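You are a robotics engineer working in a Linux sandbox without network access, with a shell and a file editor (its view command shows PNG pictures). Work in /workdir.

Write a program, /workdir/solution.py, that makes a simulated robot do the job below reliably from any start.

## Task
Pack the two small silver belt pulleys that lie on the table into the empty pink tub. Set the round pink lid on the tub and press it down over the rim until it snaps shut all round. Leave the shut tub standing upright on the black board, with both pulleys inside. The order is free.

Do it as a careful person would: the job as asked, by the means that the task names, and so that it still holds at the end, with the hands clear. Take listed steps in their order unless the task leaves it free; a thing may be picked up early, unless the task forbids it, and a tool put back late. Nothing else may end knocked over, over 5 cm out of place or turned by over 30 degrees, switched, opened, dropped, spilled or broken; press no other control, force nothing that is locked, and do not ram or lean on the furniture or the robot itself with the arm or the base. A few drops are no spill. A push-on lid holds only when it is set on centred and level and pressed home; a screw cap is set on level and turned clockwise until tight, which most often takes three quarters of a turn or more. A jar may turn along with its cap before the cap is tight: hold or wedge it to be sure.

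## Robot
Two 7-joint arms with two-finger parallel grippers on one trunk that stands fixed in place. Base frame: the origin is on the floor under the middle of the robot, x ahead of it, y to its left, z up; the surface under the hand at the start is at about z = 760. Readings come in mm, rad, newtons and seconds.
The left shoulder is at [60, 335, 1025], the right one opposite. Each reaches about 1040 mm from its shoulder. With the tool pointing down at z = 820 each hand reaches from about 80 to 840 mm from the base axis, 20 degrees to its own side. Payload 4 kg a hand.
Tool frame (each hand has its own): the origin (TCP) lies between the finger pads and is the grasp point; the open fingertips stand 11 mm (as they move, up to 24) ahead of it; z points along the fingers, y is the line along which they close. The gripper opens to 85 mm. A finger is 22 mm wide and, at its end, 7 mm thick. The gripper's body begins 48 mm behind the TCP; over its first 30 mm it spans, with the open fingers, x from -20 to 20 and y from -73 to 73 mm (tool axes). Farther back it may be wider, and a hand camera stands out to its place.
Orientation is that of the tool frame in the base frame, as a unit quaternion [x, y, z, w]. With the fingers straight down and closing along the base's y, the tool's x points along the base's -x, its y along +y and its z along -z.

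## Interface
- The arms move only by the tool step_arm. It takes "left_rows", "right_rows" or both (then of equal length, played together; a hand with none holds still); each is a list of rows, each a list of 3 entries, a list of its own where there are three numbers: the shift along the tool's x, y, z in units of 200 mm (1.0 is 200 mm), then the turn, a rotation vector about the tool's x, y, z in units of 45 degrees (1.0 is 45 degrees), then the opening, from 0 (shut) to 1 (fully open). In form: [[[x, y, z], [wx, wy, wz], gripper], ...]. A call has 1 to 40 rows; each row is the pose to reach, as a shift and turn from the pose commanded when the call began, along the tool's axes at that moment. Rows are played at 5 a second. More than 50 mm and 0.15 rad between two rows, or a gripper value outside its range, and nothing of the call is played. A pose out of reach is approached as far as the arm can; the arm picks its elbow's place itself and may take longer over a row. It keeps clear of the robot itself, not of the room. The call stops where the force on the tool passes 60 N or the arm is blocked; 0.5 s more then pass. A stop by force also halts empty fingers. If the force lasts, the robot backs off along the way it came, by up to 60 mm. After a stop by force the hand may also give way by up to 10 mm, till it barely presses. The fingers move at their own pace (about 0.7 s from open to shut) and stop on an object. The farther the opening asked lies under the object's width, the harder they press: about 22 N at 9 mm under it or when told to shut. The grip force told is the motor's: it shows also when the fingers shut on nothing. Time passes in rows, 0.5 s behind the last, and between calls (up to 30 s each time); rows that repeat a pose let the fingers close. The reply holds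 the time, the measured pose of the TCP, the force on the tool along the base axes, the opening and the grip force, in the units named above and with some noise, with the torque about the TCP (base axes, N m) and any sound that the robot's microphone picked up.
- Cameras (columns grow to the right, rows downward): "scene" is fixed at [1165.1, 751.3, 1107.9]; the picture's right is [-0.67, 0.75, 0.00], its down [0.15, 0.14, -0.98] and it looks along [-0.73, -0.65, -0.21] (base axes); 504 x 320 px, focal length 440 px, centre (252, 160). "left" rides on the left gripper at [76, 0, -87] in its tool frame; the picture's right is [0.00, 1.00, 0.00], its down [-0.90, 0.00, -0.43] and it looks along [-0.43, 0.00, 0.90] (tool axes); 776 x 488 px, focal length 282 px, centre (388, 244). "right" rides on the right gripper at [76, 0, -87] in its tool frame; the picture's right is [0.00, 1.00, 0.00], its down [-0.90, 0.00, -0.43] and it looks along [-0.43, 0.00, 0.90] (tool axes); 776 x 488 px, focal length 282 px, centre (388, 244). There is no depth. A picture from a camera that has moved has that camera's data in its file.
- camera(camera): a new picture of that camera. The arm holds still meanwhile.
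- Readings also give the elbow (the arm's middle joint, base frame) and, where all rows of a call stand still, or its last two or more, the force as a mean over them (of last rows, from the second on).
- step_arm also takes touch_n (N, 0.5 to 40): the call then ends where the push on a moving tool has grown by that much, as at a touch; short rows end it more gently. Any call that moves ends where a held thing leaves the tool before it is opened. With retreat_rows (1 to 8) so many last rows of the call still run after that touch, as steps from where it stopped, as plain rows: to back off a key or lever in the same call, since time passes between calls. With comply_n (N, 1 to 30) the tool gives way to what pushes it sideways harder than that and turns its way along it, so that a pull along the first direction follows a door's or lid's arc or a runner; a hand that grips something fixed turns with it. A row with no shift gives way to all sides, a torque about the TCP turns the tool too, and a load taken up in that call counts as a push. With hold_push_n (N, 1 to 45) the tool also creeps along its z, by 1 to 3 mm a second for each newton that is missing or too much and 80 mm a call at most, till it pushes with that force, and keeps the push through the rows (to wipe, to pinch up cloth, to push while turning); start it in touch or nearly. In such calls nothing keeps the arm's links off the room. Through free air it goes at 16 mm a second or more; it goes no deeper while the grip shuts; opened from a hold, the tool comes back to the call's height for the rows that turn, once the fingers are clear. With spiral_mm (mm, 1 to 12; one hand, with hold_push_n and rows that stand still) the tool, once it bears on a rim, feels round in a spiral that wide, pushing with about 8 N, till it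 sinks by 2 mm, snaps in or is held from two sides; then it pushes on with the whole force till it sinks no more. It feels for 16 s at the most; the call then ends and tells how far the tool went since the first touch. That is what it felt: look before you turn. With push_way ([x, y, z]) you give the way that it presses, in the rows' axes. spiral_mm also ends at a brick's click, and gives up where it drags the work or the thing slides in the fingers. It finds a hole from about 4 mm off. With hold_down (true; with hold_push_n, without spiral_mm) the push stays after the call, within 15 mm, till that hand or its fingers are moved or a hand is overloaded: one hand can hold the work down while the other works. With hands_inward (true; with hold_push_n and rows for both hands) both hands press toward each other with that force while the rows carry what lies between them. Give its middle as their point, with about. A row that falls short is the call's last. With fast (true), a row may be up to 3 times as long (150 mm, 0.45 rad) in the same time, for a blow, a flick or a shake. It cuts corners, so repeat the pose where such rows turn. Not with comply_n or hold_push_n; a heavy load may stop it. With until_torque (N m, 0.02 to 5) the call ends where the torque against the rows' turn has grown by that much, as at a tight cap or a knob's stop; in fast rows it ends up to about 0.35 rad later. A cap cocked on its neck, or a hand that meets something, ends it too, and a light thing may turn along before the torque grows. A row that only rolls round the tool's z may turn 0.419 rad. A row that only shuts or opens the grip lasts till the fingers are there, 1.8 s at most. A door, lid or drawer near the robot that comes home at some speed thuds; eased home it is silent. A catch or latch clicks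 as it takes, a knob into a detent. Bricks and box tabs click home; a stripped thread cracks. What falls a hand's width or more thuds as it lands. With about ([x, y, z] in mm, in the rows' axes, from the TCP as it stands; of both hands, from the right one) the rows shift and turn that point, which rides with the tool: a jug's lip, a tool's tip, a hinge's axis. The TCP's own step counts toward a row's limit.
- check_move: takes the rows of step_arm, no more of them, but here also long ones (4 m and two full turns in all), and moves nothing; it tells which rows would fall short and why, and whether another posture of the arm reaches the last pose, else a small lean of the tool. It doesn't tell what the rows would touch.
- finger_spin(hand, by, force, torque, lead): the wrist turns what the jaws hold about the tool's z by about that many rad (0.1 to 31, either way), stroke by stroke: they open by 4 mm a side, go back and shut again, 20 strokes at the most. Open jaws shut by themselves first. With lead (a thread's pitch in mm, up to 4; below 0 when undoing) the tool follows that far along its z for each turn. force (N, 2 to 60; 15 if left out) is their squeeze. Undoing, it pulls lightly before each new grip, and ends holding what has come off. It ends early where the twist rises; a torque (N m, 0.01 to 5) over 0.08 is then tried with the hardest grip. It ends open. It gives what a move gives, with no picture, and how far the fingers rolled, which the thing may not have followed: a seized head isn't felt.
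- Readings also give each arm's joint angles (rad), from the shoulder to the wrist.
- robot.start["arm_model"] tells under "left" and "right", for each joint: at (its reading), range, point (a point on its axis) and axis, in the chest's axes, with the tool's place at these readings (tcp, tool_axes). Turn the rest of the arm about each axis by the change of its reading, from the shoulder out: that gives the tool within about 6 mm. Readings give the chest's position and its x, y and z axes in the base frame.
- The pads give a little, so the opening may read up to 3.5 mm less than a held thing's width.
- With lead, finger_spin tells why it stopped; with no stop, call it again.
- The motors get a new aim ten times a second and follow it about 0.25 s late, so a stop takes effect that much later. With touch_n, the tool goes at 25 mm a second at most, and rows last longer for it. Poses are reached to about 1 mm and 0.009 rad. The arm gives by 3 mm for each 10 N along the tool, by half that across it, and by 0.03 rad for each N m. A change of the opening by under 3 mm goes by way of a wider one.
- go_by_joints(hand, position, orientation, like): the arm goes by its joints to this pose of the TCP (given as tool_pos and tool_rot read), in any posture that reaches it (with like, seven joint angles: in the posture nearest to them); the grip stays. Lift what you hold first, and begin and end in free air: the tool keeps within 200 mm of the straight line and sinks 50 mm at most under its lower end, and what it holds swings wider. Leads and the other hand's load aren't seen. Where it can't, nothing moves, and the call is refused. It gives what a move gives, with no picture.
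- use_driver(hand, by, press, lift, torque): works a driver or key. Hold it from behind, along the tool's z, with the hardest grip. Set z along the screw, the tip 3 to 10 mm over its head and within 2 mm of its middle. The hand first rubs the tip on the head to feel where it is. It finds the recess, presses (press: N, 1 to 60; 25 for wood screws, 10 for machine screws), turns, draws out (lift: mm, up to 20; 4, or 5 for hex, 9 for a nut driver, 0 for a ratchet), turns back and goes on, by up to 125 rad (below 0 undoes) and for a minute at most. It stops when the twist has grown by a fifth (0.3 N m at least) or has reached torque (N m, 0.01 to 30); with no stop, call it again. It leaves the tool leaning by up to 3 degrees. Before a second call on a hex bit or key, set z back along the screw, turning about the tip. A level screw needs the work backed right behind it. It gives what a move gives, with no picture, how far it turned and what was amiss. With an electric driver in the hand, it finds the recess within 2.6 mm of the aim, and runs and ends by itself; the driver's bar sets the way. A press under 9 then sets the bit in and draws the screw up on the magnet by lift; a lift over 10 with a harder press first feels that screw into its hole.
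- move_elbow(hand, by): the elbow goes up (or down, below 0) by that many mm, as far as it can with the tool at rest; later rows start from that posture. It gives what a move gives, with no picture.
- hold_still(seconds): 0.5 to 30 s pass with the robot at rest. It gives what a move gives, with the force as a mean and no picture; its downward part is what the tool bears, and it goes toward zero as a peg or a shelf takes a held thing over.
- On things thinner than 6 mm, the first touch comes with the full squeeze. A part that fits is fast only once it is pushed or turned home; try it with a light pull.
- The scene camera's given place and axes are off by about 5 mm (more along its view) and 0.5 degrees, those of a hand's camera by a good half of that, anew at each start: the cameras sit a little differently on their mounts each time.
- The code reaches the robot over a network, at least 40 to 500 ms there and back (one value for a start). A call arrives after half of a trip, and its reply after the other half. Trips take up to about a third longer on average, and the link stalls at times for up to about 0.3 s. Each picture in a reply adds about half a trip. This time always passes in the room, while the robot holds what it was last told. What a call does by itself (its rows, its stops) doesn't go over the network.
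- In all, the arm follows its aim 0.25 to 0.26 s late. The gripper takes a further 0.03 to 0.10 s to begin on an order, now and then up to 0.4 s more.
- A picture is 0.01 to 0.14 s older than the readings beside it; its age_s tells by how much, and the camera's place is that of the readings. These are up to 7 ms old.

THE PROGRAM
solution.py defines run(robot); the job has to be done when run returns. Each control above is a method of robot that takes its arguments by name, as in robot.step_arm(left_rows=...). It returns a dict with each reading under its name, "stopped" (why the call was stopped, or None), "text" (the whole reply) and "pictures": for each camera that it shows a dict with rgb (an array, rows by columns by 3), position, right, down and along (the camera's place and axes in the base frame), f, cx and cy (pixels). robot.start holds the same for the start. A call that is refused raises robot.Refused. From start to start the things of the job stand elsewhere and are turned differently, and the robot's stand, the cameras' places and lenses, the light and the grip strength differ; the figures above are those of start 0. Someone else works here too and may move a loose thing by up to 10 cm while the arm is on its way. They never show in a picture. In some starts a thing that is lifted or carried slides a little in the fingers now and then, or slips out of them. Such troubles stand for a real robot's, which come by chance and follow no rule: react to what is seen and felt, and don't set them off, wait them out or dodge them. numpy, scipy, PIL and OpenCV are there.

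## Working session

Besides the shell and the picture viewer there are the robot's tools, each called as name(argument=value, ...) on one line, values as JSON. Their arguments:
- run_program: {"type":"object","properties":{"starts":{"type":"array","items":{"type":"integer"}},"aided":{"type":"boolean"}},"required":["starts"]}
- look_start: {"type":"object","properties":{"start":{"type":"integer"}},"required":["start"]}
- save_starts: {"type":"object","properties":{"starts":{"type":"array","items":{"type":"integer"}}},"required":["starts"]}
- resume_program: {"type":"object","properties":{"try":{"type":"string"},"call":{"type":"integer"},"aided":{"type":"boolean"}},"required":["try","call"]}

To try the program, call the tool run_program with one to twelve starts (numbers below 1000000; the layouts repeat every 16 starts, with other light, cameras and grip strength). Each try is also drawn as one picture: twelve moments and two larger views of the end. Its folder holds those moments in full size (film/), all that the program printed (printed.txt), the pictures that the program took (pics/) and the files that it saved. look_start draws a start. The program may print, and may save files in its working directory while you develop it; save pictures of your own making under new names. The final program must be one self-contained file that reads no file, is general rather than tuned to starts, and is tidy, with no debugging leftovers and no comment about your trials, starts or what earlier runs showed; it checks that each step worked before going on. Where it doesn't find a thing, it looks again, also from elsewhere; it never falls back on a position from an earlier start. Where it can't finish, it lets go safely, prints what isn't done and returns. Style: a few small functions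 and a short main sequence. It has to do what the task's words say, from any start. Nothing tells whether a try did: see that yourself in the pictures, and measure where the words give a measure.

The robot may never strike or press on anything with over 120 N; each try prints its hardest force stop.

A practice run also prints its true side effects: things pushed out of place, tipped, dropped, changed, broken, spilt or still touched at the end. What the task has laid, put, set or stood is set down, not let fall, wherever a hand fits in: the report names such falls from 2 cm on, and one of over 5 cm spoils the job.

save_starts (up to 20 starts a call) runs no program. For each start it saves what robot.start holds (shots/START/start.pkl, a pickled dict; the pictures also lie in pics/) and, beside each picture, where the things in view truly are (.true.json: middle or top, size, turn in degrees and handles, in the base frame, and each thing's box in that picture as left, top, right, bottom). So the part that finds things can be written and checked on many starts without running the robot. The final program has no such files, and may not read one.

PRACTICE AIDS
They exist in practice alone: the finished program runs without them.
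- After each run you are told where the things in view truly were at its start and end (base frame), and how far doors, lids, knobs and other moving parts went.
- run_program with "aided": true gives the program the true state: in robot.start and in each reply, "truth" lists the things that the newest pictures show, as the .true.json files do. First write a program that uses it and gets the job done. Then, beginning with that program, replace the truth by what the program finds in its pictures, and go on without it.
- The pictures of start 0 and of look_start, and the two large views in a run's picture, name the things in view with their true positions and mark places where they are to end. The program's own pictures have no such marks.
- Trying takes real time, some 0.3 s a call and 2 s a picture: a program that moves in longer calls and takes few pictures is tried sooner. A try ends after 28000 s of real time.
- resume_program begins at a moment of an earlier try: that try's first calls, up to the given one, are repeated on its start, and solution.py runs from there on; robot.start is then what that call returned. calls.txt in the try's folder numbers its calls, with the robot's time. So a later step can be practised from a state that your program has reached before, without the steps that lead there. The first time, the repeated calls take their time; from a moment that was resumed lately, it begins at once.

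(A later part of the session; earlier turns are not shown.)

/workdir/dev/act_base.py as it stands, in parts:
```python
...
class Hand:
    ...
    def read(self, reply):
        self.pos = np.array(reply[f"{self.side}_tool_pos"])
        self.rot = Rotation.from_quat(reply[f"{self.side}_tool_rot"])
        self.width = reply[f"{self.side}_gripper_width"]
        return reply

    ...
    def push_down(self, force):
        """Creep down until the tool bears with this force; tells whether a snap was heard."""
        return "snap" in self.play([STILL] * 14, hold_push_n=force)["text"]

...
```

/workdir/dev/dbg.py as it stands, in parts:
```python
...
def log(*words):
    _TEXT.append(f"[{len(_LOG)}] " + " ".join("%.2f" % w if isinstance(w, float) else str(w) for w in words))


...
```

```bash
cd /workdir; ls; cat dev/build.sh; wc -l dev/vis.py dev/act.py dev/dbg.py; cat dev/vis.py
```

```text
__pycache__
dev
pics
runs
shots
solution.py
start0
#!/bin/bash
cd /workdir
(cat dev/vis.py; echo; echo; cat dev/act.py; [ "$1" = dbg ] && cat dev/dbg.py) > solution.py
python -c "import solution" && wc -l solution.py
  325 dev/vis.py
  412 dev/act.py
   54 dev/dbg.py
  791 total
import cv2
import numpy as np
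from scipy import ndimage
from scipy.optimize import least_squares
from scipy.spatial.transform import Rotation

# Sizes in mm.  A round thing is a profile of (height, radius) pairs; its pose is
# (x, y, z of its foot, tilt about x, tilt about y), the tilts in 1/100 rad.
TABLE_Z = 760.0
TUB = np.array([(0, 26.0), (66, 32.4), (66.5, 33.0), (71.5, 33.0)])
LID = np.array([(0, 36.1), (7.4, 36.1), (9.0, 35.1)])
LID_SEAT = 66.3
SHUT_TUB = np.vstack([TUB[:2], LID + [LID_SEAT, 0]])
RIM_Z, BOARD_Z = TABLE_Z + TUB[-1, 0], TABLE_Z + 17
FALLEN_TILT = np.radians(81)
PULLEY_HEIGHT = 16.0
SHOULDERS = {"left": np.array([60.0, 335.0]), "right": np.array([60.0, -335.0])}
MIDDLE = np.array([470.0, 0.0])
REACH, EASY_REACH = 725.0, 670.0
AHEAD = np.pi
EDGE_BLOOM = 0.65
TRAVEL_Z, CARRY_HEIGHT = 900.0, 37.0
LID_LOOK = {"z": RIM_Z + 38, "offset": 73}
POSTURE = [0, 0.4, 0, 1.3, 0, 1.45, 0]
STILL = (np.zeros(3), np.zeros(3))
TABLE_VIEWS = [("right", 490, -150, 1100), ("left", 490, 200, 1100), ("left", 350, 300, 1000),
               ("left", 350, 80, 1000), ("left", 630, 80, 1000), ("left", 560, 420, 1000),
               ("right", 350, -150, 1000), ("right", 420, -400, 1000), ("right", 630, -250, 1000)]
BOARD_VIEWS = [("left", 660, 220, 1080), ("left", 700, 300, 1020), ("left", 560, 150, 1080)]
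MOST_SETBACKS = 12


def unit(angle):
    return np.stack([np.cos(angle), np.sin(angle)], -1)


def apart(a, b):
    """Level distance between places."""
    return np.linalg.norm(np.asarray(a)[..., :2] - np.asarray(b)[..., :2], axis=-1)


def tip_length(width):
    """How far the fingertips stand ahead of the TCP at this opening."""
    return np.sqrt(57.5 ** 2 - (width / 2 - 5.7) ** 2) - 33


def sample(image, pixels):
    pixels = np.float32(np.clip(pixels, -9999, 9999))
    return cv2.remap(image, pixels[..., 0], pixels[..., 1], cv2.INTER_LINEAR)


def grid(step, centre=(600, 50), half=(400, 700)):
    """A level raster of base (x, y) places, by default over the whole table."""
    axes = [c + np.arange(-h, h + step / 2, step) for c, h in zip(centre, half)]
    return np.stack(np.meshgrid(*axes, indexing="ij"), -1)


class View:
    """One picture of a hand camera with its geometry."""

    def __init__(self, picture, tool_pos, tool_rot, width, mount):
        self.picture = picture
        self.f, self.centre = picture["f"], np.array([picture["cx"], picture["cy"]]) - 0.5
        self.set_mount(np.zeros(6) if mount is None else mount)
        self.height_slack = 18 if mount is None else 4
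        self.rgb = cv2.GaussianBlur(picture["rgb"].astype(np.float32), (0, 0), 0.7)
        r, g, b = self.rgb.transpose(2, 0, 1)
        self.pink = np.minimum(r - g + 1.3 * (b - g), 3 * (r - g))
        self.white = max(np.percentile(r, 99.9), 180)
        self.pale = np.float32((r > 0.93 * self.white) & (b > g - 8))
        self.free = self.beside_fingers(tool_pos, tool_rot, width)

    def set_mount(self, mount):
        """Correct the camera's given place by a shift (mm) and a turn (mrad) in its own axes."""
        axes = np.array([self.picture[k] for k in ("right", "down", "along")]).T
        self.origin = self.picture["position"] + axes @ mount[:3]
        self.axes = axes @ Rotation.from_rotvec(mount[3:] / 1000).as_matrix()

    def project(self, points):
        p = (points - self.origin) @ self.axes
        return self.centre + self.f * p[..., :2] / np.maximum(p[..., 2:], 1e-3)

    def rays(self, pixels):
        return np.c_[(pixels - self.centre) / self.f, np.ones(len(pixels))] @ self.axes.T

    def pixel_size(self, point):
        return max((point - self.origin) @ self.axes[:, 2], 20) / self.f

    def flat(self, image, places, z):
        """The image as it falls on the level plane at height z."""
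        return sample(image, self.project(np.dstack([places, np.full(places.shape[:2], z)])))

    def beside_fingers(self, tool_pos, tool_rot, width):
        """Mask of the pixels that the gripper does not hide."""
        free = np.ones(self.pink.shape, np.uint8)
        gap, tip = width / 2, tip_length(width)
        pad = [(12, gap, tip + 1), (12, gap + 9, tip + 1), (14, gap, tip - 40), (14, gap + 15, tip - 40)]
        links = [(15, gap + 2, tip - 38), (15, gap + 32, tip - 47), (20, 66, -60), (20, 8, -62)]
        palm = [(22, 0, -66), (22, 40, -66), (38, 0, -75), (38, 40, -75)]
        for part in (pad, links, palm):
            for side in (1, -1):
                corners = [(x * s, y * side, z) for x, y, z in part for s in (1, -1)]
                pixels = self.project(tool_pos + tool_rot.apply(corners))
                cv2.fillConvexPoly(free, cv2.convexHull(np.int32(pixels)), 0)
        return np.float32(cv2.erode(free, np.ones((7, 7)), borderValue=0))


def attitude(pose):
    return Rotation.from_rotvec([pose[3] / 100, pose[4] / 100, 0])


def miss(view, pixels, shape, pose):
    """By how many mm the rays through these pixels pass outside a round thing."""
    turn = attitude(pose).inv()
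    origin, rays = turn.apply(view.origin - pose[:3]), turn.apply(view.rays(pixels))
    heights = np.union1d(np.linspace(0, shape[-1, 0], 25), shape[:, 0])
    hits = origin[:2] + rays[:, None, :2] / rays[:, None, 2:] * (heights - origin[2])[:, None]
    return (np.linalg.norm(hits, axis=2) - np.interp(heights, *shape.T)).min(1)


def outline(view, shape, pose, count=120):
    """Pixels along the silhouette that a round thing would have, with outward normals."""
    ring = unit(np.linspace(0, 2 * np.pi, 90, endpoint=False))
    points = np.vstack([np.c_[ring * r, np.full(len(ring), z)] for z, r in shape])
    hull = cv2.convexHull(np.float32(view.project(attitude(pose).apply(points) + pose[:3])))[:, 0]
    hull = np.vstack([hull, hull[:1]])
    arc = np.r_[0, np.cumsum(np.linalg.norm(np.diff(hull, axis=0), axis=1))]
    at = np.linspace(0, arc[-1], count, endpoint=False)
    line = np.stack([np.interp(at, arc, hull[:, k]) for k in (0, 1)], 1)
    tangent = np.roll(line, -1, 0) - np.roll(line, 1, 0)
    normal = tangent[:, ::-1] * [1, -1] / (np.linalg.norm(tangent, axis=1, keepdims=True) + 1e-9)
    return line, normal


def edge_pixels(view, shape, pose, span):
    """The outer edge of a pink thing within span mm of its outline, and how much is in sight."""
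    line, normal = outline(view, shape, pose)
    span = max(3.0, span / view.pixel_size(pose[:3] + [0, 0, shape[-1, 0]]))
    probes = line[:, None] + normal[:, None] * np.arange(span + EDGE_BLOOM, -span, -0.25)[:, None]
    level = np.minimum(view.rgb[..., 0] + np.maximum(view.pink, 0), 1.15 * view.white)
    rise = 4 * ndimage.gaussian_filter1d(sample(level, probes), 2, order=1)
    rise *= sample(view.pink, probes - 2 * normal[:, None]) > -15
    peak = (rise == ndimage.maximum_filter1d(rise, 5)) & (rise > np.maximum(rise.max(1, keepdims=True) / 2, 8))
    peak[:, [0, -1]] = False
    in_sight = sample(view.free, line[None])[0] > 0.99
    found = in_sight & peak.any(1)
    return probes[found, peak.argmax(1)[found]] - EDGE_BLOOM * normal[found], in_sight.sum()


def fit(view, shape, pose, free=2):
    """Refine the first `free` numbers of a pose; also gives the share of the outline that agrees."""
    pose = np.array(pose, float)
    for span in (8, 4, 3):
        pixels, in_sight = edge_pixels(view, shape, pose, span)
        if len(pixels) < 20:
            return pose, 0.0
        pose[:free] = least_squares(lambda p: miss(view, pixels, shape, np.r_[p, pose[free:]]),
                                    pose[:free], loss="cauchy", f_scale=span / 5).x
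    tolerance = max(1.6, view.pixel_size(pose[:3]))
    return pose, np.sum(abs(miss(view, pixels, shape, pose)) < tolerance) / max(in_sight, 90)


def looks_hollow(view, pose, top):
    """Whether the top of a round thing is shaded like an open tub's inside rather than plain like a lid."""
    places = grid(2, pose[:2], (26, 26))
    seen = (apart(places, pose) < 26) & (view.flat(view.free, places, pose[2] + top) > 0.5)
    light = np.sort(view.flat(view.rgb, places, pose[2] + top)[seen].sum(1))
    return len(light) > 50 and light[len(light) // 10] < 0.78 * light[-len(light) // 10]


def find_pink(view, shape, foot_z):
    """Upright pink things of this shape with their foot at this height, as (agreement, pose)."""
    places, (top, radius) = grid(2), shape[-1]
    pink = view.flat(view.pink, places, foot_z + top) > 50
    hidden = view.flat(view.free, places, foot_z + top) < 0.5
    pink &= ~hidden
    body = ndimage.binary_fill_holes(ndimage.binary_closing(
        pink | (view.flat(view.pale, places, foot_z + top) > 0.5) & ~hidden, iterations=2))
    window = int(radius / 1.5)
    depth = np.minimum(2 * ndimage.distance_transform_edt(body | hidden), radius + 3)
    depth = (depth + 20 * ndimage.uniform_filter(np.float32(body), window)) * body * (depth > 0.7 * radius)
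    depth *= ndimage.uniform_filter(np.float32(pink), int(radius * 1.2)) > 0.04
    found = []
    for _ in range(6):
        if depth.max() <= 0:
            break
        place = places[np.unravel_index(depth.argmax(), depth.shape)]
        depth[apart(places, place) < radius] = 0
        pose, _ = fit(view, shape, np.r_[place, foot_z, 0, 0])
        floating, share = fit(view, shape, pose, 3)
        off = abs(floating[2] - foot_z) / (view.height_slack + 7 * view.pixel_size(pose[:3]))
        if off < 1 and looks_hollow(view, pose, top) == (shape is TUB):
            found.append((share - 0.05 * off, pose))
    return found


def find_fallen_tub(view):
    """A shut tub on its side, as the place on its axis just under the lid and the lid's heading, or None."""
    labels, count = ndimage.label(ndimage.binary_fill_holes(view.pink > 50) & (view.free > 0.5))
    if count == 0:
        return None
    blob = labels == np.bincount(labels.ravel())[1:].argmax() + 1

    def middle(mask, z):
        ray = view.rays(np.array([ndimage.center_of_mass(mask)[::-1]]))[0]
        return view.origin + ray * (z - view.origin[2]) / ray[2]

    def match(z, heading):
        pose = np.r_[middle(blob, z) - np.r_[40 * unit(heading), 0], 100 * FALLEN_TILT * unit(heading + np.pi / 2)]
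        for _ in range(2):
            mask = cv2.fillConvexPoly(np.zeros(blob.shape), np.int32(outline(view, SHUT_TUB, pose)[0]), 1) > 0
            pose[:3] += middle(blob, z) - middle(mask, z) if mask.any() else 0
        return (mask & blob).sum() / (mask | blob).sum(), np.r_[pose[:3] + attitude(pose).apply([0, 0, 65]), heading]

    matches = [match(z + TUB[0, 1], h) for z in (TABLE_Z, BOARD_Z) for h in np.radians(range(-180, 180, 6))]
    overlap, found = max(matches, key=lambda item: item[0])
    return found if overlap > 0.8 else None


def calibrate(views, shape, pose):
    """The camera's mount error, from pictures of one upright thing taken from several sides."""
    def errors(p):
        for view in views:
            view.set_mount(p[:6])
        gaps = [miss(v, q, shape, np.r_[p[6:], pose[2:]]) for v, q in zip(views, pixels)]
        return np.concatenate(gaps + [p[:3] / 3, p[3:6] / 5])

    guess = np.r_[np.zeros(6), pose[:2]]
    for loss in ("soft_l1", "cauchy"):
        pixels = [edge_pixels(v, shape, fit(v, shape, np.r_[guess[6:], pose[2:]], 3)[0], 3)[0] for v in views]
        guess = least_squares(errors, guess, loss=loss, f_scale=0.5).x
        gaps = errors(guess)
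    good = min(map(len, pixels)) > 50 and np.mean(abs(gaps) < 0.8) > 0.7
    return guess[:6] if good else None


def find_pulleys(view, step=1.25):
    """Small, lone silver blobs in a picture, as (contrast, place), the best first."""
    places, z = grid(step), TABLE_Z + 0.7 * PULLEY_HEIGHT
    rgb, pink = view.flat(view.rgb, places, z), view.flat(view.pink, places, z) > 80
    hidden = view.flat(view.free, places, z) < 0.5
    r, g, b = rgb.transpose(2, 0, 1)
    floor = (g - 3 < r) & (r < 1.4 * g) & (b < 0.86 * g)
    contrast = rgb - cv2.medianBlur(np.uint8(rgb), 49)
    limit = np.maximum(4.0 * cv2.medianBlur(np.uint8(abs(contrast).max(2)), 49), 16)
    blobs = ndimage.binary_closing((contrast[..., 1:].max(2) > limit) & ~pink & ~hidden, iterations=2)
    labels, _ = ndimage.label(ndimage.binary_opening(ndimage.binary_fill_holes(blobs), np.ones((3, 3))))
    found = []
    for index, box in enumerate(ndimage.find_objects(labels), 1):
        box = tuple(slice(max(s.start - 10, 0), s.stop + 10) for s in box)
        inside = labels[box] == index
        area, points = inside.sum() * step ** 2, np.float32(places[box][inside])
        short, long = sorted(cv2.minAreaRect(points)[1])
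        if not (130 < area < 650 and 12 < short < 26 and long < 36 and area > 0.55 * short * long):
            continue
        distance = step * ndimage.distance_transform_edt(~inside)
        ring = (distance > 3) & (distance < 9)
        colour, around = rgb[box][inside].mean(0), np.median(rgb[box][ring], 0)
        r, g, b = colour - around
        bright = ring & ~pink[box] & (rgb[box].max(2) > (colour.max() + around.max()) / 2)
        unlike = floor[box] & (floor[box][inside].mean() < 0.5)
        lone = np.mean((bright * np.where(unlike, 0.25, 1) + 0.25 * pink[box])[ring]) < 0.1
        silver = b > 0.7 * max(r, g) and min(r, g) > 0.45 * b
        if lone and silver and not hidden[box][distance < 2].any() and around[0] > 0.88 * around.max():
            found.append((b / limit[box].mean(), points.mean(0)))
    return sorted(found, key=lambda item: -item[0])


def ground(view, z):
    """Masks of bare wood, of the board and of what is not bright, in the plane at height z."""
    rgb = view.flat(cv2.GaussianBlur(view.rgb, (0, 0), 1.2), grid(3), z) + 4
    seen = view.flat(view.free, grid(3), z) > 0.99
    tint, light = np.log(rgb[..., 0] / rgb[..., 1]), rgb[..., 1]
    tint -= np.percentile(tint[seen], 75)
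    wood = seen & (-0.18 < tint) & (tint < 0.12) & (light < 1.8 * np.median(light[seen & (abs(tint) < 0.05)]))
    grey = ndimage.binary_fill_holes(seen & (tint < -0.22))
    labels, _ = ndimage.label(ndimage.binary_opening(grey, iterations=10))
    areas = 9 * np.r_[0, np.bincount(labels.ravel())[1:]]
    board = (labels == areas.argmax()) & (areas.max() > 25000)
    return wood, board, light < 1.35 * cv2.medianBlur(np.uint8(light - 4), 35) + 6


def roomy_spot(mask, wish, least, enough):
    """The place in a mask with enough room round it that is nearest to the wished one, or None."""
    places, room = grid(3), 3 * ndimage.distance_transform_edt(mask)
    score = np.minimum(room, enough) - 0.05 * apart(places, wish)
    score[(room < least) | (apart(places, SHOULDERS["left"]) > REACH - 25)] = -np.inf
    return places[np.unravel_index(score.argmax(), score.shape)] if np.isfinite(score.max()) else None


def find_table_spot(view):
    """A bare place on the table that both hands reach."""
    wood, _, plain = ground(view, TABLE_Z)
    spot = roomy_spot(wood & plain, MIDDLE, 48, 85)
    return spot if spot is not None and apart(spot, MIDDLE) < 130 else None


def find_board_spot(view):
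    """A bare place on the board that the left hand reaches."""
    _, board, plain = ground(view, BOARD_Z)
    return roomy_spot(board & plain, grid(3)[board].mean(0), 38, 62) if board.any() else None


def clear_yaw(view, place, inner, outer):
    """The yaw at which the fingers, from inner to outer mm beside a place, come down on the barest ground."""
    usual = np.median(view.flat(view.rgb, grid(3, place[:2], (90, 90)), TABLE_Z).reshape(-1, 3), 0)
    clutter = np.clip(abs(view.rgb - usual).max(2) / usual.max() - 0.3, 0, 0.5) + (view.pink > 50)
    fingers = np.hstack([grid(2, (0, s * (outer + inner) / 2), (22, (outer - inner) / 2)) for s in (1, -1)])

    def cost(yaw):
        places = place[:2] + fingers @ [unit(yaw), unit(yaw + np.pi / 2)]
        return view.flat(clutter, places, TABLE_Z + 8).mean() + 0.002 * abs(yaw - AHEAD)
    return min(AHEAD + np.radians(np.arange(-85, 86, 5)), key=cost)


def tub_floor(view, tub):
    """The inside of the tub as seen from above, in logarithms of its colours."""
    return np.log(view.flat(view.rgb, grid(1, tub[:2], (30, 30)), tub[2] + 14) + 15)


def changed_area(before, after):
    """How many square mm of the tub's floor look different."""
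    near = np.ones((3, 3))
    change = np.maximum(after - cv2.dilate(before, near), cv2.erode(before, near) - after).max(2)
    return np.sum((change > 0.2) & (apart(grid(1, (0, 0), (30, 30)), (0, 0)) < 27))
```

```bash
cd /workdir; cat dev/act.py; cat dev/dbg.py; cat dev/sum.sh
```

```text
class Setback(Exception):
    """A step has not worked and is to be begun again."""


class Slip(Setback):
    """What a hand held has left its fingers."""


class LooseLid(Setback):
    """The lid has turned out not to be home."""


def require(condition, trouble, kind=Setback):
    if not condition:
        raise kind(trouble)


def pointing_down(yaw):
    return Rotation.from_euler("z", yaw) * Rotation.from_quat([0, 1, 0, 0])


def nearest_side(place):
    return "left" if place[1] > 0 else "right"


class Hand:
    """One arm with its gripper and camera; the tool always points down."""

    def __init__(self, robot, side):
        self.robot, self.side = robot, side
        self.mount, self.yaw, self.opening = None, AHEAD, 85
        self.load_width, self.load_home, self.carry_z = None, None, None
        self.rest = np.array([420.0, 1.3 * SHOULDERS[side][1], 1080.0])
        self.read(robot.start)

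    def read(self, reply):
        self.pos = np.array(reply[f"{self.side}_tool_pos"])
        self.rot = Rotation.from_quat(reply[f"{self.side}_tool_rot"])
        self.width = reply[f"{self.side}_gripper_width"]
        return reply

    def unwind(self):
        """Go to the resting place in a posture that leaves the wrist free to turn both ways."""
        self.yaw = AHEAD
        self.read(self.robot.go_by_joints(hand=self.side, position=list(self.rest), like=POSTURE,
                                          orientation=list(pointing_down(AHEAD).as_quat())))

    def play(self, rows, **options):
        rows = [[list(shift / 200), list(turn / (np.pi / 4)), self.opening / 85] for shift, turn in rows]
        reply = self.read(self.robot.step_arm(**{f"{self.side}_rows": rows}, **options))
        if self.load_width is not None and self.width < self.load_width - 8:
            self.load_width = None
            raise Slip("the load slipped out of the fingers")
        return reply

    def stroke(self, target, stride, **options):
        """One straight move; gives the reason why it was stopped, if it was."""
        shift = self.rot.inv().apply(target - self.pos)
        turn = (self.rot.inv() * pointing_down(self.yaw)).as_rotvec()
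        count = min(int(max(np.linalg.norm(shift) / stride, np.linalg.norm(turn) / 0.13)) + 1, 40)
        rows = [(shift * k / count, turn * k / count) for k in range(1, count + 1)]
        return self.play(rows, **options)["stopped"] or ""

    def move(self, place, z, yaw=None):
        self.yaw, target = self.yaw if yaw is None else yaw, np.r_[place[:2], z]
        for _ in range(3):
            stop = self.stroke(target, 40)
            require(not stop or "left the tool" in stop, f"the {self.side} arm was stopped: {stop}")
            if np.linalg.norm(target - self.pos) < 5:
                return
        raise Setback(f"the {self.side} hand does not get to {target.round()}")

    def line_up(self, place, z, yaw=None, within=1.5):
        """Move, and correct the move until the TCP is this close to the vertical through the place."""
        for _ in range(12):
            self.move(place, z, yaw)
            if apart(self.pos, place) < within:
                return

    def rise(self, z=TRAVEL_Z):
        if self.pos[2] < z - 5:
            self.move(self.pos, z)

    def feel_down(self, z, stride=6, force=2.0):
        """Go down as far as z; tells whether something was touched on the way."""
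        return "force" in self.stroke(np.r_[self.pos[:2], z], stride, touch_n=force)

    def push_down(self, force):
        """Creep down until the tool bears with this force; tells whether a snap was heard."""
        return "snap" in self.play([STILL] * 14, hold_push_n=force)["text"]

    def wiggle(self):
        """Bear down lightly while circling by up to 2 mm and twisting to and fro."""
        phases = np.linspace(0, np.pi, 33)[1:]
        self.play([(np.r_[2 * np.sin(p) * unit(8 * p), 0], np.array([0, 0, 0.2 * np.sin(2 * p)])) for p in phases],
                  hold_push_n=2)

    def set_fingers(self, opening):
        self.opening, self.load_width = opening, None
        self.play([STILL])

    def look(self):
        picture = self.robot.camera(camera=self.side)["pictures"][self.side]
        return View(picture, self.pos, self.rot, self.width, self.mount)

    def look_down(self, place, z=TRAVEL_Z, offset=60):
        """A picture with the camera over a place and the fingers out of the way."""
        self.move(place[:2] + offset * unit(AHEAD), z, AHEAD)
        return self.look()

    def straddle(self, place, z, yaw, opening=85, leeway=1.5):
        """Come down with the open fingers on both sides of a thing."""
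        self.opening = opening
        self.line_up(place, self.pos[2], yaw)
        if self.feel_down(z):
            require(self.pos[2] < z + leeway, "something is in the way of the fingers")
            self.move(self.pos, self.pos[2] + leeway)

    def lift(self, width, z):
        """Grip a thing of this width and raise the TCP to z."""
        self.set_fingers(0)
        require(abs(self.width - width) < 4, "the fingers have not closed on the thing")
        self.load_width, self.load_home, self.carry_z = self.width, self.pos, z
        self.move(self.pos, z)

    def put_back(self):
        """Set what is held down where it was picked up."""
        if self.load_width is not None:
            self.rise(self.carry_z)
            self.move(self.load_home, self.pos[2])
            self.feel_down(TABLE_Z + 10)

    def let_go(self):
        if self.opening == 0:
            self.set_fingers(min(self.width + 12, 85))
        self.rise()

    def park(self):
        if np.linalg.norm(self.pos - self.rest) > 10:
            self.rise()
            self.opening = 85
            self.move(self.rest, self.rest[2], AHEAD)


def best_pink(view, shape, heights):
    """The pose of the best match in a picture, or None."""
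    found = [item for z in heights for item in find_pink(view, shape, z) if item[0] > 0.62]
    return max(found, key=lambda item: item[0])[1] if found else None


def find_lid(view):
    return best_pink(view, LID, [TABLE_Z, BOARD_Z, RIM_Z - 2])


def tub_finder(shape):
    return lambda view: best_pink(view, shape, [TABLE_Z] if shape is TUB else [TABLE_Z, BOARD_Z])


def close_in(hand, place, finder, name, within=15, **pose):
    """Look down on a thing, following it if it has been moved; gives its place and the picture."""
    for _ in range(3):
        view = hand.look_down(place, **pose)
        expected, place = place, finder(view)
        require(place is not None, f"the {name} is not where it was seen")
        if apart(place, expected) < within:
            return place, view
    raise Setback(f"the {name} does not keep still")


def close_in_on_tub(hand, tub, shape, **options):
    return close_in(hand, tub, tub_finder(shape), "tub", **options)


def look_into_tub(hand, tub):
    hand.opening = 45
    tub, view = close_in_on_tub(hand, tub, TUB, z=885, within=4)
    return tub, tub_floor(view, tub)


def pick_pulley(hand, seen_at):
    def pulley_here(view):
        near = [place for contrast, place in find_pulleys(view) if contrast > 1.5 and apart(place, seen_at) < 120]
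        return min(near, key=lambda place: apart(place, seen_at), default=None)
    place, view = close_in(hand, seen_at, pulley_here, "pulley")
    hand.straddle(place, TABLE_Z + 8 + tip_length(17), clear_yaw(view, place, 16, 64), 45, leeway=10)
    hand.lift(17, 885)


def lower_into_tub(hand, tub, aside):
    """Take the held pulley as deep into the tub as the fingers go and release it there."""
    tub, _ = close_in_on_tub(hand, tub, TUB, z=885)
    hand.line_up(tub[:2] + [aside, 0], 868)
    touched = hand.feel_down(805, stride=4)
    log("in tub", touched, hand.pos)
    require(touched and hand.pos[2] < 824, "the fingers do not go into the tub")
    hand.move(hand.pos, hand.pos[2] + 2.5)
    hand.set_fingers(max(hand.width + 3.5, 21.5))
    hand.move(hand.pos, hand.pos[2] + 5)
    hand.set_fingers(12)
    hand.rise(885)


def pick_lid(hand, seen_at):
    lid, view = close_in(hand, seen_at, find_lid, "lid")
    hand.straddle(lid, lid[2] + 17, clear_yaw(view, lid, 42, 80))
    hand.lift(73.5, LID_LOOK["z"])
    return lid


def seat_lid(hand, tub):
    """Lower the held lid, centred, over the tub's rim and push it down."""
    for _ in range(3):
        tub, view = close_in_on_tub(hand, tub, TUB, **LID_LOOK)
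        lid, share = fit(view, LID, np.r_[hand.pos - [0, 0, 17], 0, 0], 5)
        offset = lid[:3] - hand.pos
        log("lid in hand", offset, lid[3:], share, "tub", tub)
        require(share > 0.5 and np.hypot(*lid[3:]) < 6, "the lid sits askew in the fingers")
        hand.line_up(tub[:2] - offset[:2], RIM_Z + 3.5 - offset[2], within=0.6)
        log("lined up", hand.pos + offset - tub[:3])
        hand.push_down(2)
        log("lid touch", hand.pos + offset - tub[:3])
        if hand.pos[2] + offset[2] > RIM_Z - 2.5:
            hand.wiggle()
            log("wiggled", hand.pos + offset - tub[:3])
        if RIM_Z - 7 < hand.pos[2] + offset[2] < RIM_Z - 2.5:
            snapped = hand.push_down(15)
            log("snap", snapped, hand.pos + offset - tub[:3])
            if snapped or hand.pos[2] + offset[2] > RIM_Z - 12:
                hand.set_fingers(85)
                hand.rise()
                return
        hand.rise(LID_LOOK["z"])
    raise Setback("the lid does not go over the rim")


def carry_tub(hand, tub, shape, goal):
    """Carry the tub low over the table and set it down at the goal; gives its new pose."""
    top, radius = shape[-1]
    tub, _ = close_in_on_tub(hand, tub, shape)
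    hand.straddle(tub, tub[2] + top - 15, AHEAD)
    found, share = fit(hand.look(), shape, tub)
    log("between fingers", found - tub, share)
    require(share > 0.4 and apart(found, tub) < 6, "the tub is not between the fingers")
    reach_down = hand.pos[2] - tub[2]
    hand.lift(2 * radius + 1, TABLE_Z + CARRY_HEIGHT + reach_down)
    hand.move(goal, hand.pos[2])
    touched = hand.feel_down(goal[2] + reach_down - 14, stride=3)
    log("set down", touched, hand.pos[2] - reach_down)
    require(touched, "the tub has found nothing to stand on", LooseLid if shape is SHUT_TUB else Setback)
    require(hand.pos[2] < goal[2] + reach_down + 15, "something is under the tub")
    hand.set_fingers(85)
    hand.rise(TRAVEL_Z + 20)
    tub, _ = close_in_on_tub(hand, goal, shape, z=hand.pos[2])
    require(tub[2] == goal[2], "the tub does not stand where it was set down")
    return tub


class Job:
    """The two hands and the steps of the work."""

    def __init__(self, robot):
        self.hands = {side: Hand(robot, side) for side in SHOULDERS}
        self.views, self.decoys, self.board_spot, self.lid_home = {}, [], None, MIDDLE
        self.done, self.setbacks = 0, 0

    def use(self, side):
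        """This hand, with the other one out of its way."""
        for hand in self.hands.values():
            if hand.side != side:
                hand.park()
        self.hands[side].rise()
        return self.hands[side]

    def search(self, finder, name, viewpoints=TABLE_VIEWS):
        """Look from one place after another, a little differently after each setback."""
        aside = 25 * min(self.setbacks, 1) * unit(2.4 * self.setbacks)
        for viewpoint in viewpoints:
            if viewpoint not in self.views:
                side, x, y, z = viewpoint
                hand = self.use(side)
                hand.opening = 85
                hand.move(aside + [x, y], z, AHEAD)
                self.views[viewpoint] = hand.look()
            found = finder(self.views[viewpoint])
            if found is not None:
                return found
        raise Setback(f"the {name} is nowhere to be seen")

    def search_tub(self, shape):
        return self.search(tub_finder(shape), "upright tub")

    def next_pulley(self, view):
        """The place of the clearest loose pulley within reach, or None."""
        for contrast, place in find_pulleys(view):
            in_reach = apart(place, SHOULDERS[nearest_side(place)]) < REACH
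            if contrast > 2.2 and in_reach and sum(apart(place, decoy) < 20 for decoy in self.decoys) < 3:
                return place
        return None

    def calibrated(self, side, tub, shape):
        """This hand, its camera's mount having been measured on the tub."""
        hand = self.use(side)
        if hand.mount is None:
            tub, view = close_in_on_tub(hand, tub, shape, z=960, offset=30)
            views = [view, hand.look_down(tub, **LID_LOOK)]
            hand.rise(885)
            for turn in (-1.5, 0, 1.5):
                hand.move(tub, 885, AHEAD + turn)
                views.append(hand.look())
            hand.mount = calibrate(views, shape, tub)
            require(hand.mount is not None, "the pictures of the tub do not agree")
        return hand

    def hand_for(self, place, tub, shape):
        """The hand nearest to a place, and the tub, which is first brought within that hand's reach."""
        side = nearest_side(place)
        if apart(tub, SHOULDERS[side]) > EASY_REACH and tub[2] == TABLE_Z:
            spot = self.search(find_table_spot, "room for the tub")
            tub = carry_tub(self.calibrated(nearest_side(tub), tub, shape), tub, shape, np.r_[spot, TABLE_Z])
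        return self.calibrated(side, tub, shape), tub

    def pack_pulley(self):
        place = self.search(self.next_pulley, "next pulley")
        hand, tub = self.hand_for(place, self.search_tub(TUB), TUB)
        tub, before = look_into_tub(hand, tub)
        self.decoys.append(place)
        try:
            pick_pulley(hand, place)
            self.decoys.clear()
            lower_into_tub(hand, tub, aside=4 if self.done else -4)
        except Slip as trouble:
            print(trouble)
            hand.rise(885)
        tub, after = look_into_tub(hand, tub)
        log("change", changed_area(before, after))
        require(changed_area(before, after) > 60, "the pulley is not in the tub")

    def set_lid(self):
        lid = self.search(find_lid, "lid")
        tub = np.r_[lid[:2], TABLE_Z, 0, 0] if lid[2] > BOARD_Z else self.search_tub(TUB)
        hand, tub = self.hand_for(lid, tub, TUB)
        for _ in range(3):
            try:
                lid = pick_lid(hand, lid)
                hand.load_home = self.lid_home = self.lid_home if lid[2] > BOARD_Z else lid
                return seat_lid(hand, tub)
            except Slip as trouble:
                print(trouble)
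                lid = hand.pos
                hand.let_go()
        raise Setback("the lid does not stay in the fingers")

    def press_lid(self):
        """Press the lid near its edge at four places and feel that it lies at the height of a shut one."""
        tub = self.search_tub(SHUT_TUB)
        hand, tub = self.hand_for(tub, tub, SHUT_TUB)
        hand.opening = 56
        tub, _ = close_in_on_tub(hand, tub, SHUT_TUB)
        seated = tub[2] + SHUT_TUB[-1, 0] + tip_length(56)
        for turn in (-np.pi / 4, np.pi / 4):
            hand.line_up(tub, seated + 12, AHEAD + turn)
            require(hand.feel_down(seated - 5, stride=3), "the fingertips have missed the lid")
            log("press touch", hand.pos[2] - seated)
            snapped = hand.push_down(28)
            log("snap", snapped, hand.pos[2] - seated)
            proud = hand.pos[2] - seated
            hand.rise(seated + 12)
        hand.rise()
        require(proud < 1, "the lid stands proud of the rim", LooseLid)

    def stand_on_board(self):
        tub = self.search_tub(SHUT_TUB)
        if self.board_spot is None or apart(tub, self.board_spot) > 150:
            self.board_spot = self.search(find_board_spot, "board", BOARD_VIEWS)
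        hand, tub = self.hand_for(self.board_spot, tub, SHUT_TUB)
        carry_tub(hand, tub, SHUT_TUB, np.r_[self.board_spot, BOARD_Z])


def attempt(robot, action):
    """Run an action; gives what went wrong, or None."""
    try:
        action()
    except (Setback, robot.Refused) as trouble:
        print(f"{action.__name__}: {trouble}")
        return trouble
    return None


def run(robot):
    job = Job(robot)
    hands = job.hands.values()
    steps = [("first pulley packed", job.pack_pulley), ("second pulley packed", job.pack_pulley),
             ("lid set on", job.set_lid), ("lid pressed home", job.press_lid),
             ("tub stood on the board", job.stand_on_board)]
    for hand in hands:
        attempt(robot, hand.unwind)
    while job.done < len(steps) and job.setbacks < MOST_SETBACKS:
        job.views.clear()
        trouble = attempt(robot, steps[job.done][1])
        if trouble is None:
            log("done:", steps[job.done][0])
            job.done += 1
            continue
        job.setbacks += 1
        job.done -= isinstance(trouble, LooseLid)
        for hand in hands:
            attempt(robot, hand.put_back)
            attempt(robot, hand.let_go)
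    for hand in hands:
        attempt(robot, hand.park)
    for name, _ in steps[job.done:]:
        print("NOT done:", name)


import pickle
np.set_printoptions(precision=1, suppress=True, linewidth=200)
_LOG, _TEXT = [], []


def log(*words):
    _TEXT.append(f"[{len(_LOG)}] " + " ".join("%.2f" % w if isinstance(w, float) else str(w) for w in words))


_print = print


def print(*words):
    _print(*words)
    log(*words)


_look, _run, _play = Hand.look, run, Hand.play


def _logged_look(self):
    reply = self.robot.camera(camera=self.side)
    picture = reply["pictures"][self.side]
    import inspect
    tag = "/".join(f.function for f in inspect.stack()[1:6] if f.function not in ("run", "look_down", "<module>", "_logged_run"))
    _LOG.append(dict(tag=tag, side=self.side, pic=picture, pos=self.pos.copy(), rot=self.rot.as_quat(), width=self.width,
                     truth=reply.get("truth"), mount=self.mount))
    return View(picture, self.pos, self.rot, self.width, self.mount)


def _logged_play(self, rows, **options):
    before = self.pos.copy()
    try:
        reply = _play(self, rows, **options)
    except Setback:
        print("  SLIP", self.side, before, "->", self.pos, self.width)
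        raise
    extra = [l for l in reply["text"].split("\n") if l.startswith("heard")]
    if extra or (reply["stopped"] and "as much as was asked" not in reply["stopped"]):
        log("  ", self.side, "t=%.0f" % reply["time"], self.pos, self.width, (reply["stopped"] or "")[:90], extra)
    return reply


def _logged_run(robot):
    try:
        _run(robot)
    finally:
        pickle.dump(_LOG, open("log.pkl", "wb"))
        open("dbg.txt", "w").write("\n".join(_TEXT) + "\n")


Hand.look, Hand.play, run = _logged_look, _logged_play, _logged_run
#!/bin/bash
for d in /workdir/runs/$1*; do echo -n "${d##*start}: "; grep -E "lid touch|wiggled|arrived|set down|change|in tub" $d/dbg.txt | sed -E 's/^\[[0-9]+\] //; s/in tub True \[ *[0-9.]+ +[-0-9.]+ +([0-9.]+) *\]/T\1/; s/change /c/; s/lid touch/L/; s/arrived \[ *[0-9.]+ +[-0-9.]+ +/A[/; s/set down True/S/; s/ +/ /g' | tr '\n' ' '; echo; done
```

```bash
cd /workdir; cp dev/vis.py dev/vis_fallen.py; cp dev/vis_base.py dev/vis.py; diff dev/act.py dev/act_base.py && echo same
python - <<'E'
import re
p='/workdir/dev/act.py'; s=open(p).read()
s=s.replace('''            snapped = hand.push_down(28)
            log("snap", snapped, hand.pos[2] - seated)
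''','''            hand.push_down(28)
            log("pressed", hand.pos[2] - seated)
''')
s=s.replace("except (Setback, robot.Refused) as trouble:","except (Setback, robot.Refused, ValueError) as trouble:")
open(p,'w').write(s)
p='/workdir/dev/vis.py'; s=open(p).read()
s='''"""Pack two pulleys into the pink tub, snap its lid on and stand the tub on the black board.

Things are found with the hand cameras.  Every step is checked by sight or touch and begun again if it failed.
"""
'''+s
open(p,'w').write(s)
E
cat > dev/build.sh <<'E'
#!/bin/bash
cd /workdir
if [ "$1" = dbg ]; then
  (cat dev/vis.py; echo; echo; cat dev/act.py dev/dbg.py) > solution.py
else
  (cat dev/vis.py; echo; echo; grep -vE '^\s*log\(' dev/act.py) > solution.py
fi
python -c "import solution" && wc -l solution.py
E
dev/build.sh; grep -n "log" solution.py; dev/build.sh dbg; ls runs | tail -3
```

```text
same
707 solution.py
253:    tint, light = np.log(rgb[..., 0] / rgb[..., 1]), rgb[..., 1]
297:    """The inside of the tub as seen from above, in logarithms of its colours."""
298:    return np.log(view.flat(view.rgb, grid(1, tub[:2], (30, 30)), tub[2] + 14) + 15)
773 solution.py
031_start59
031_start61
031_start62
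```

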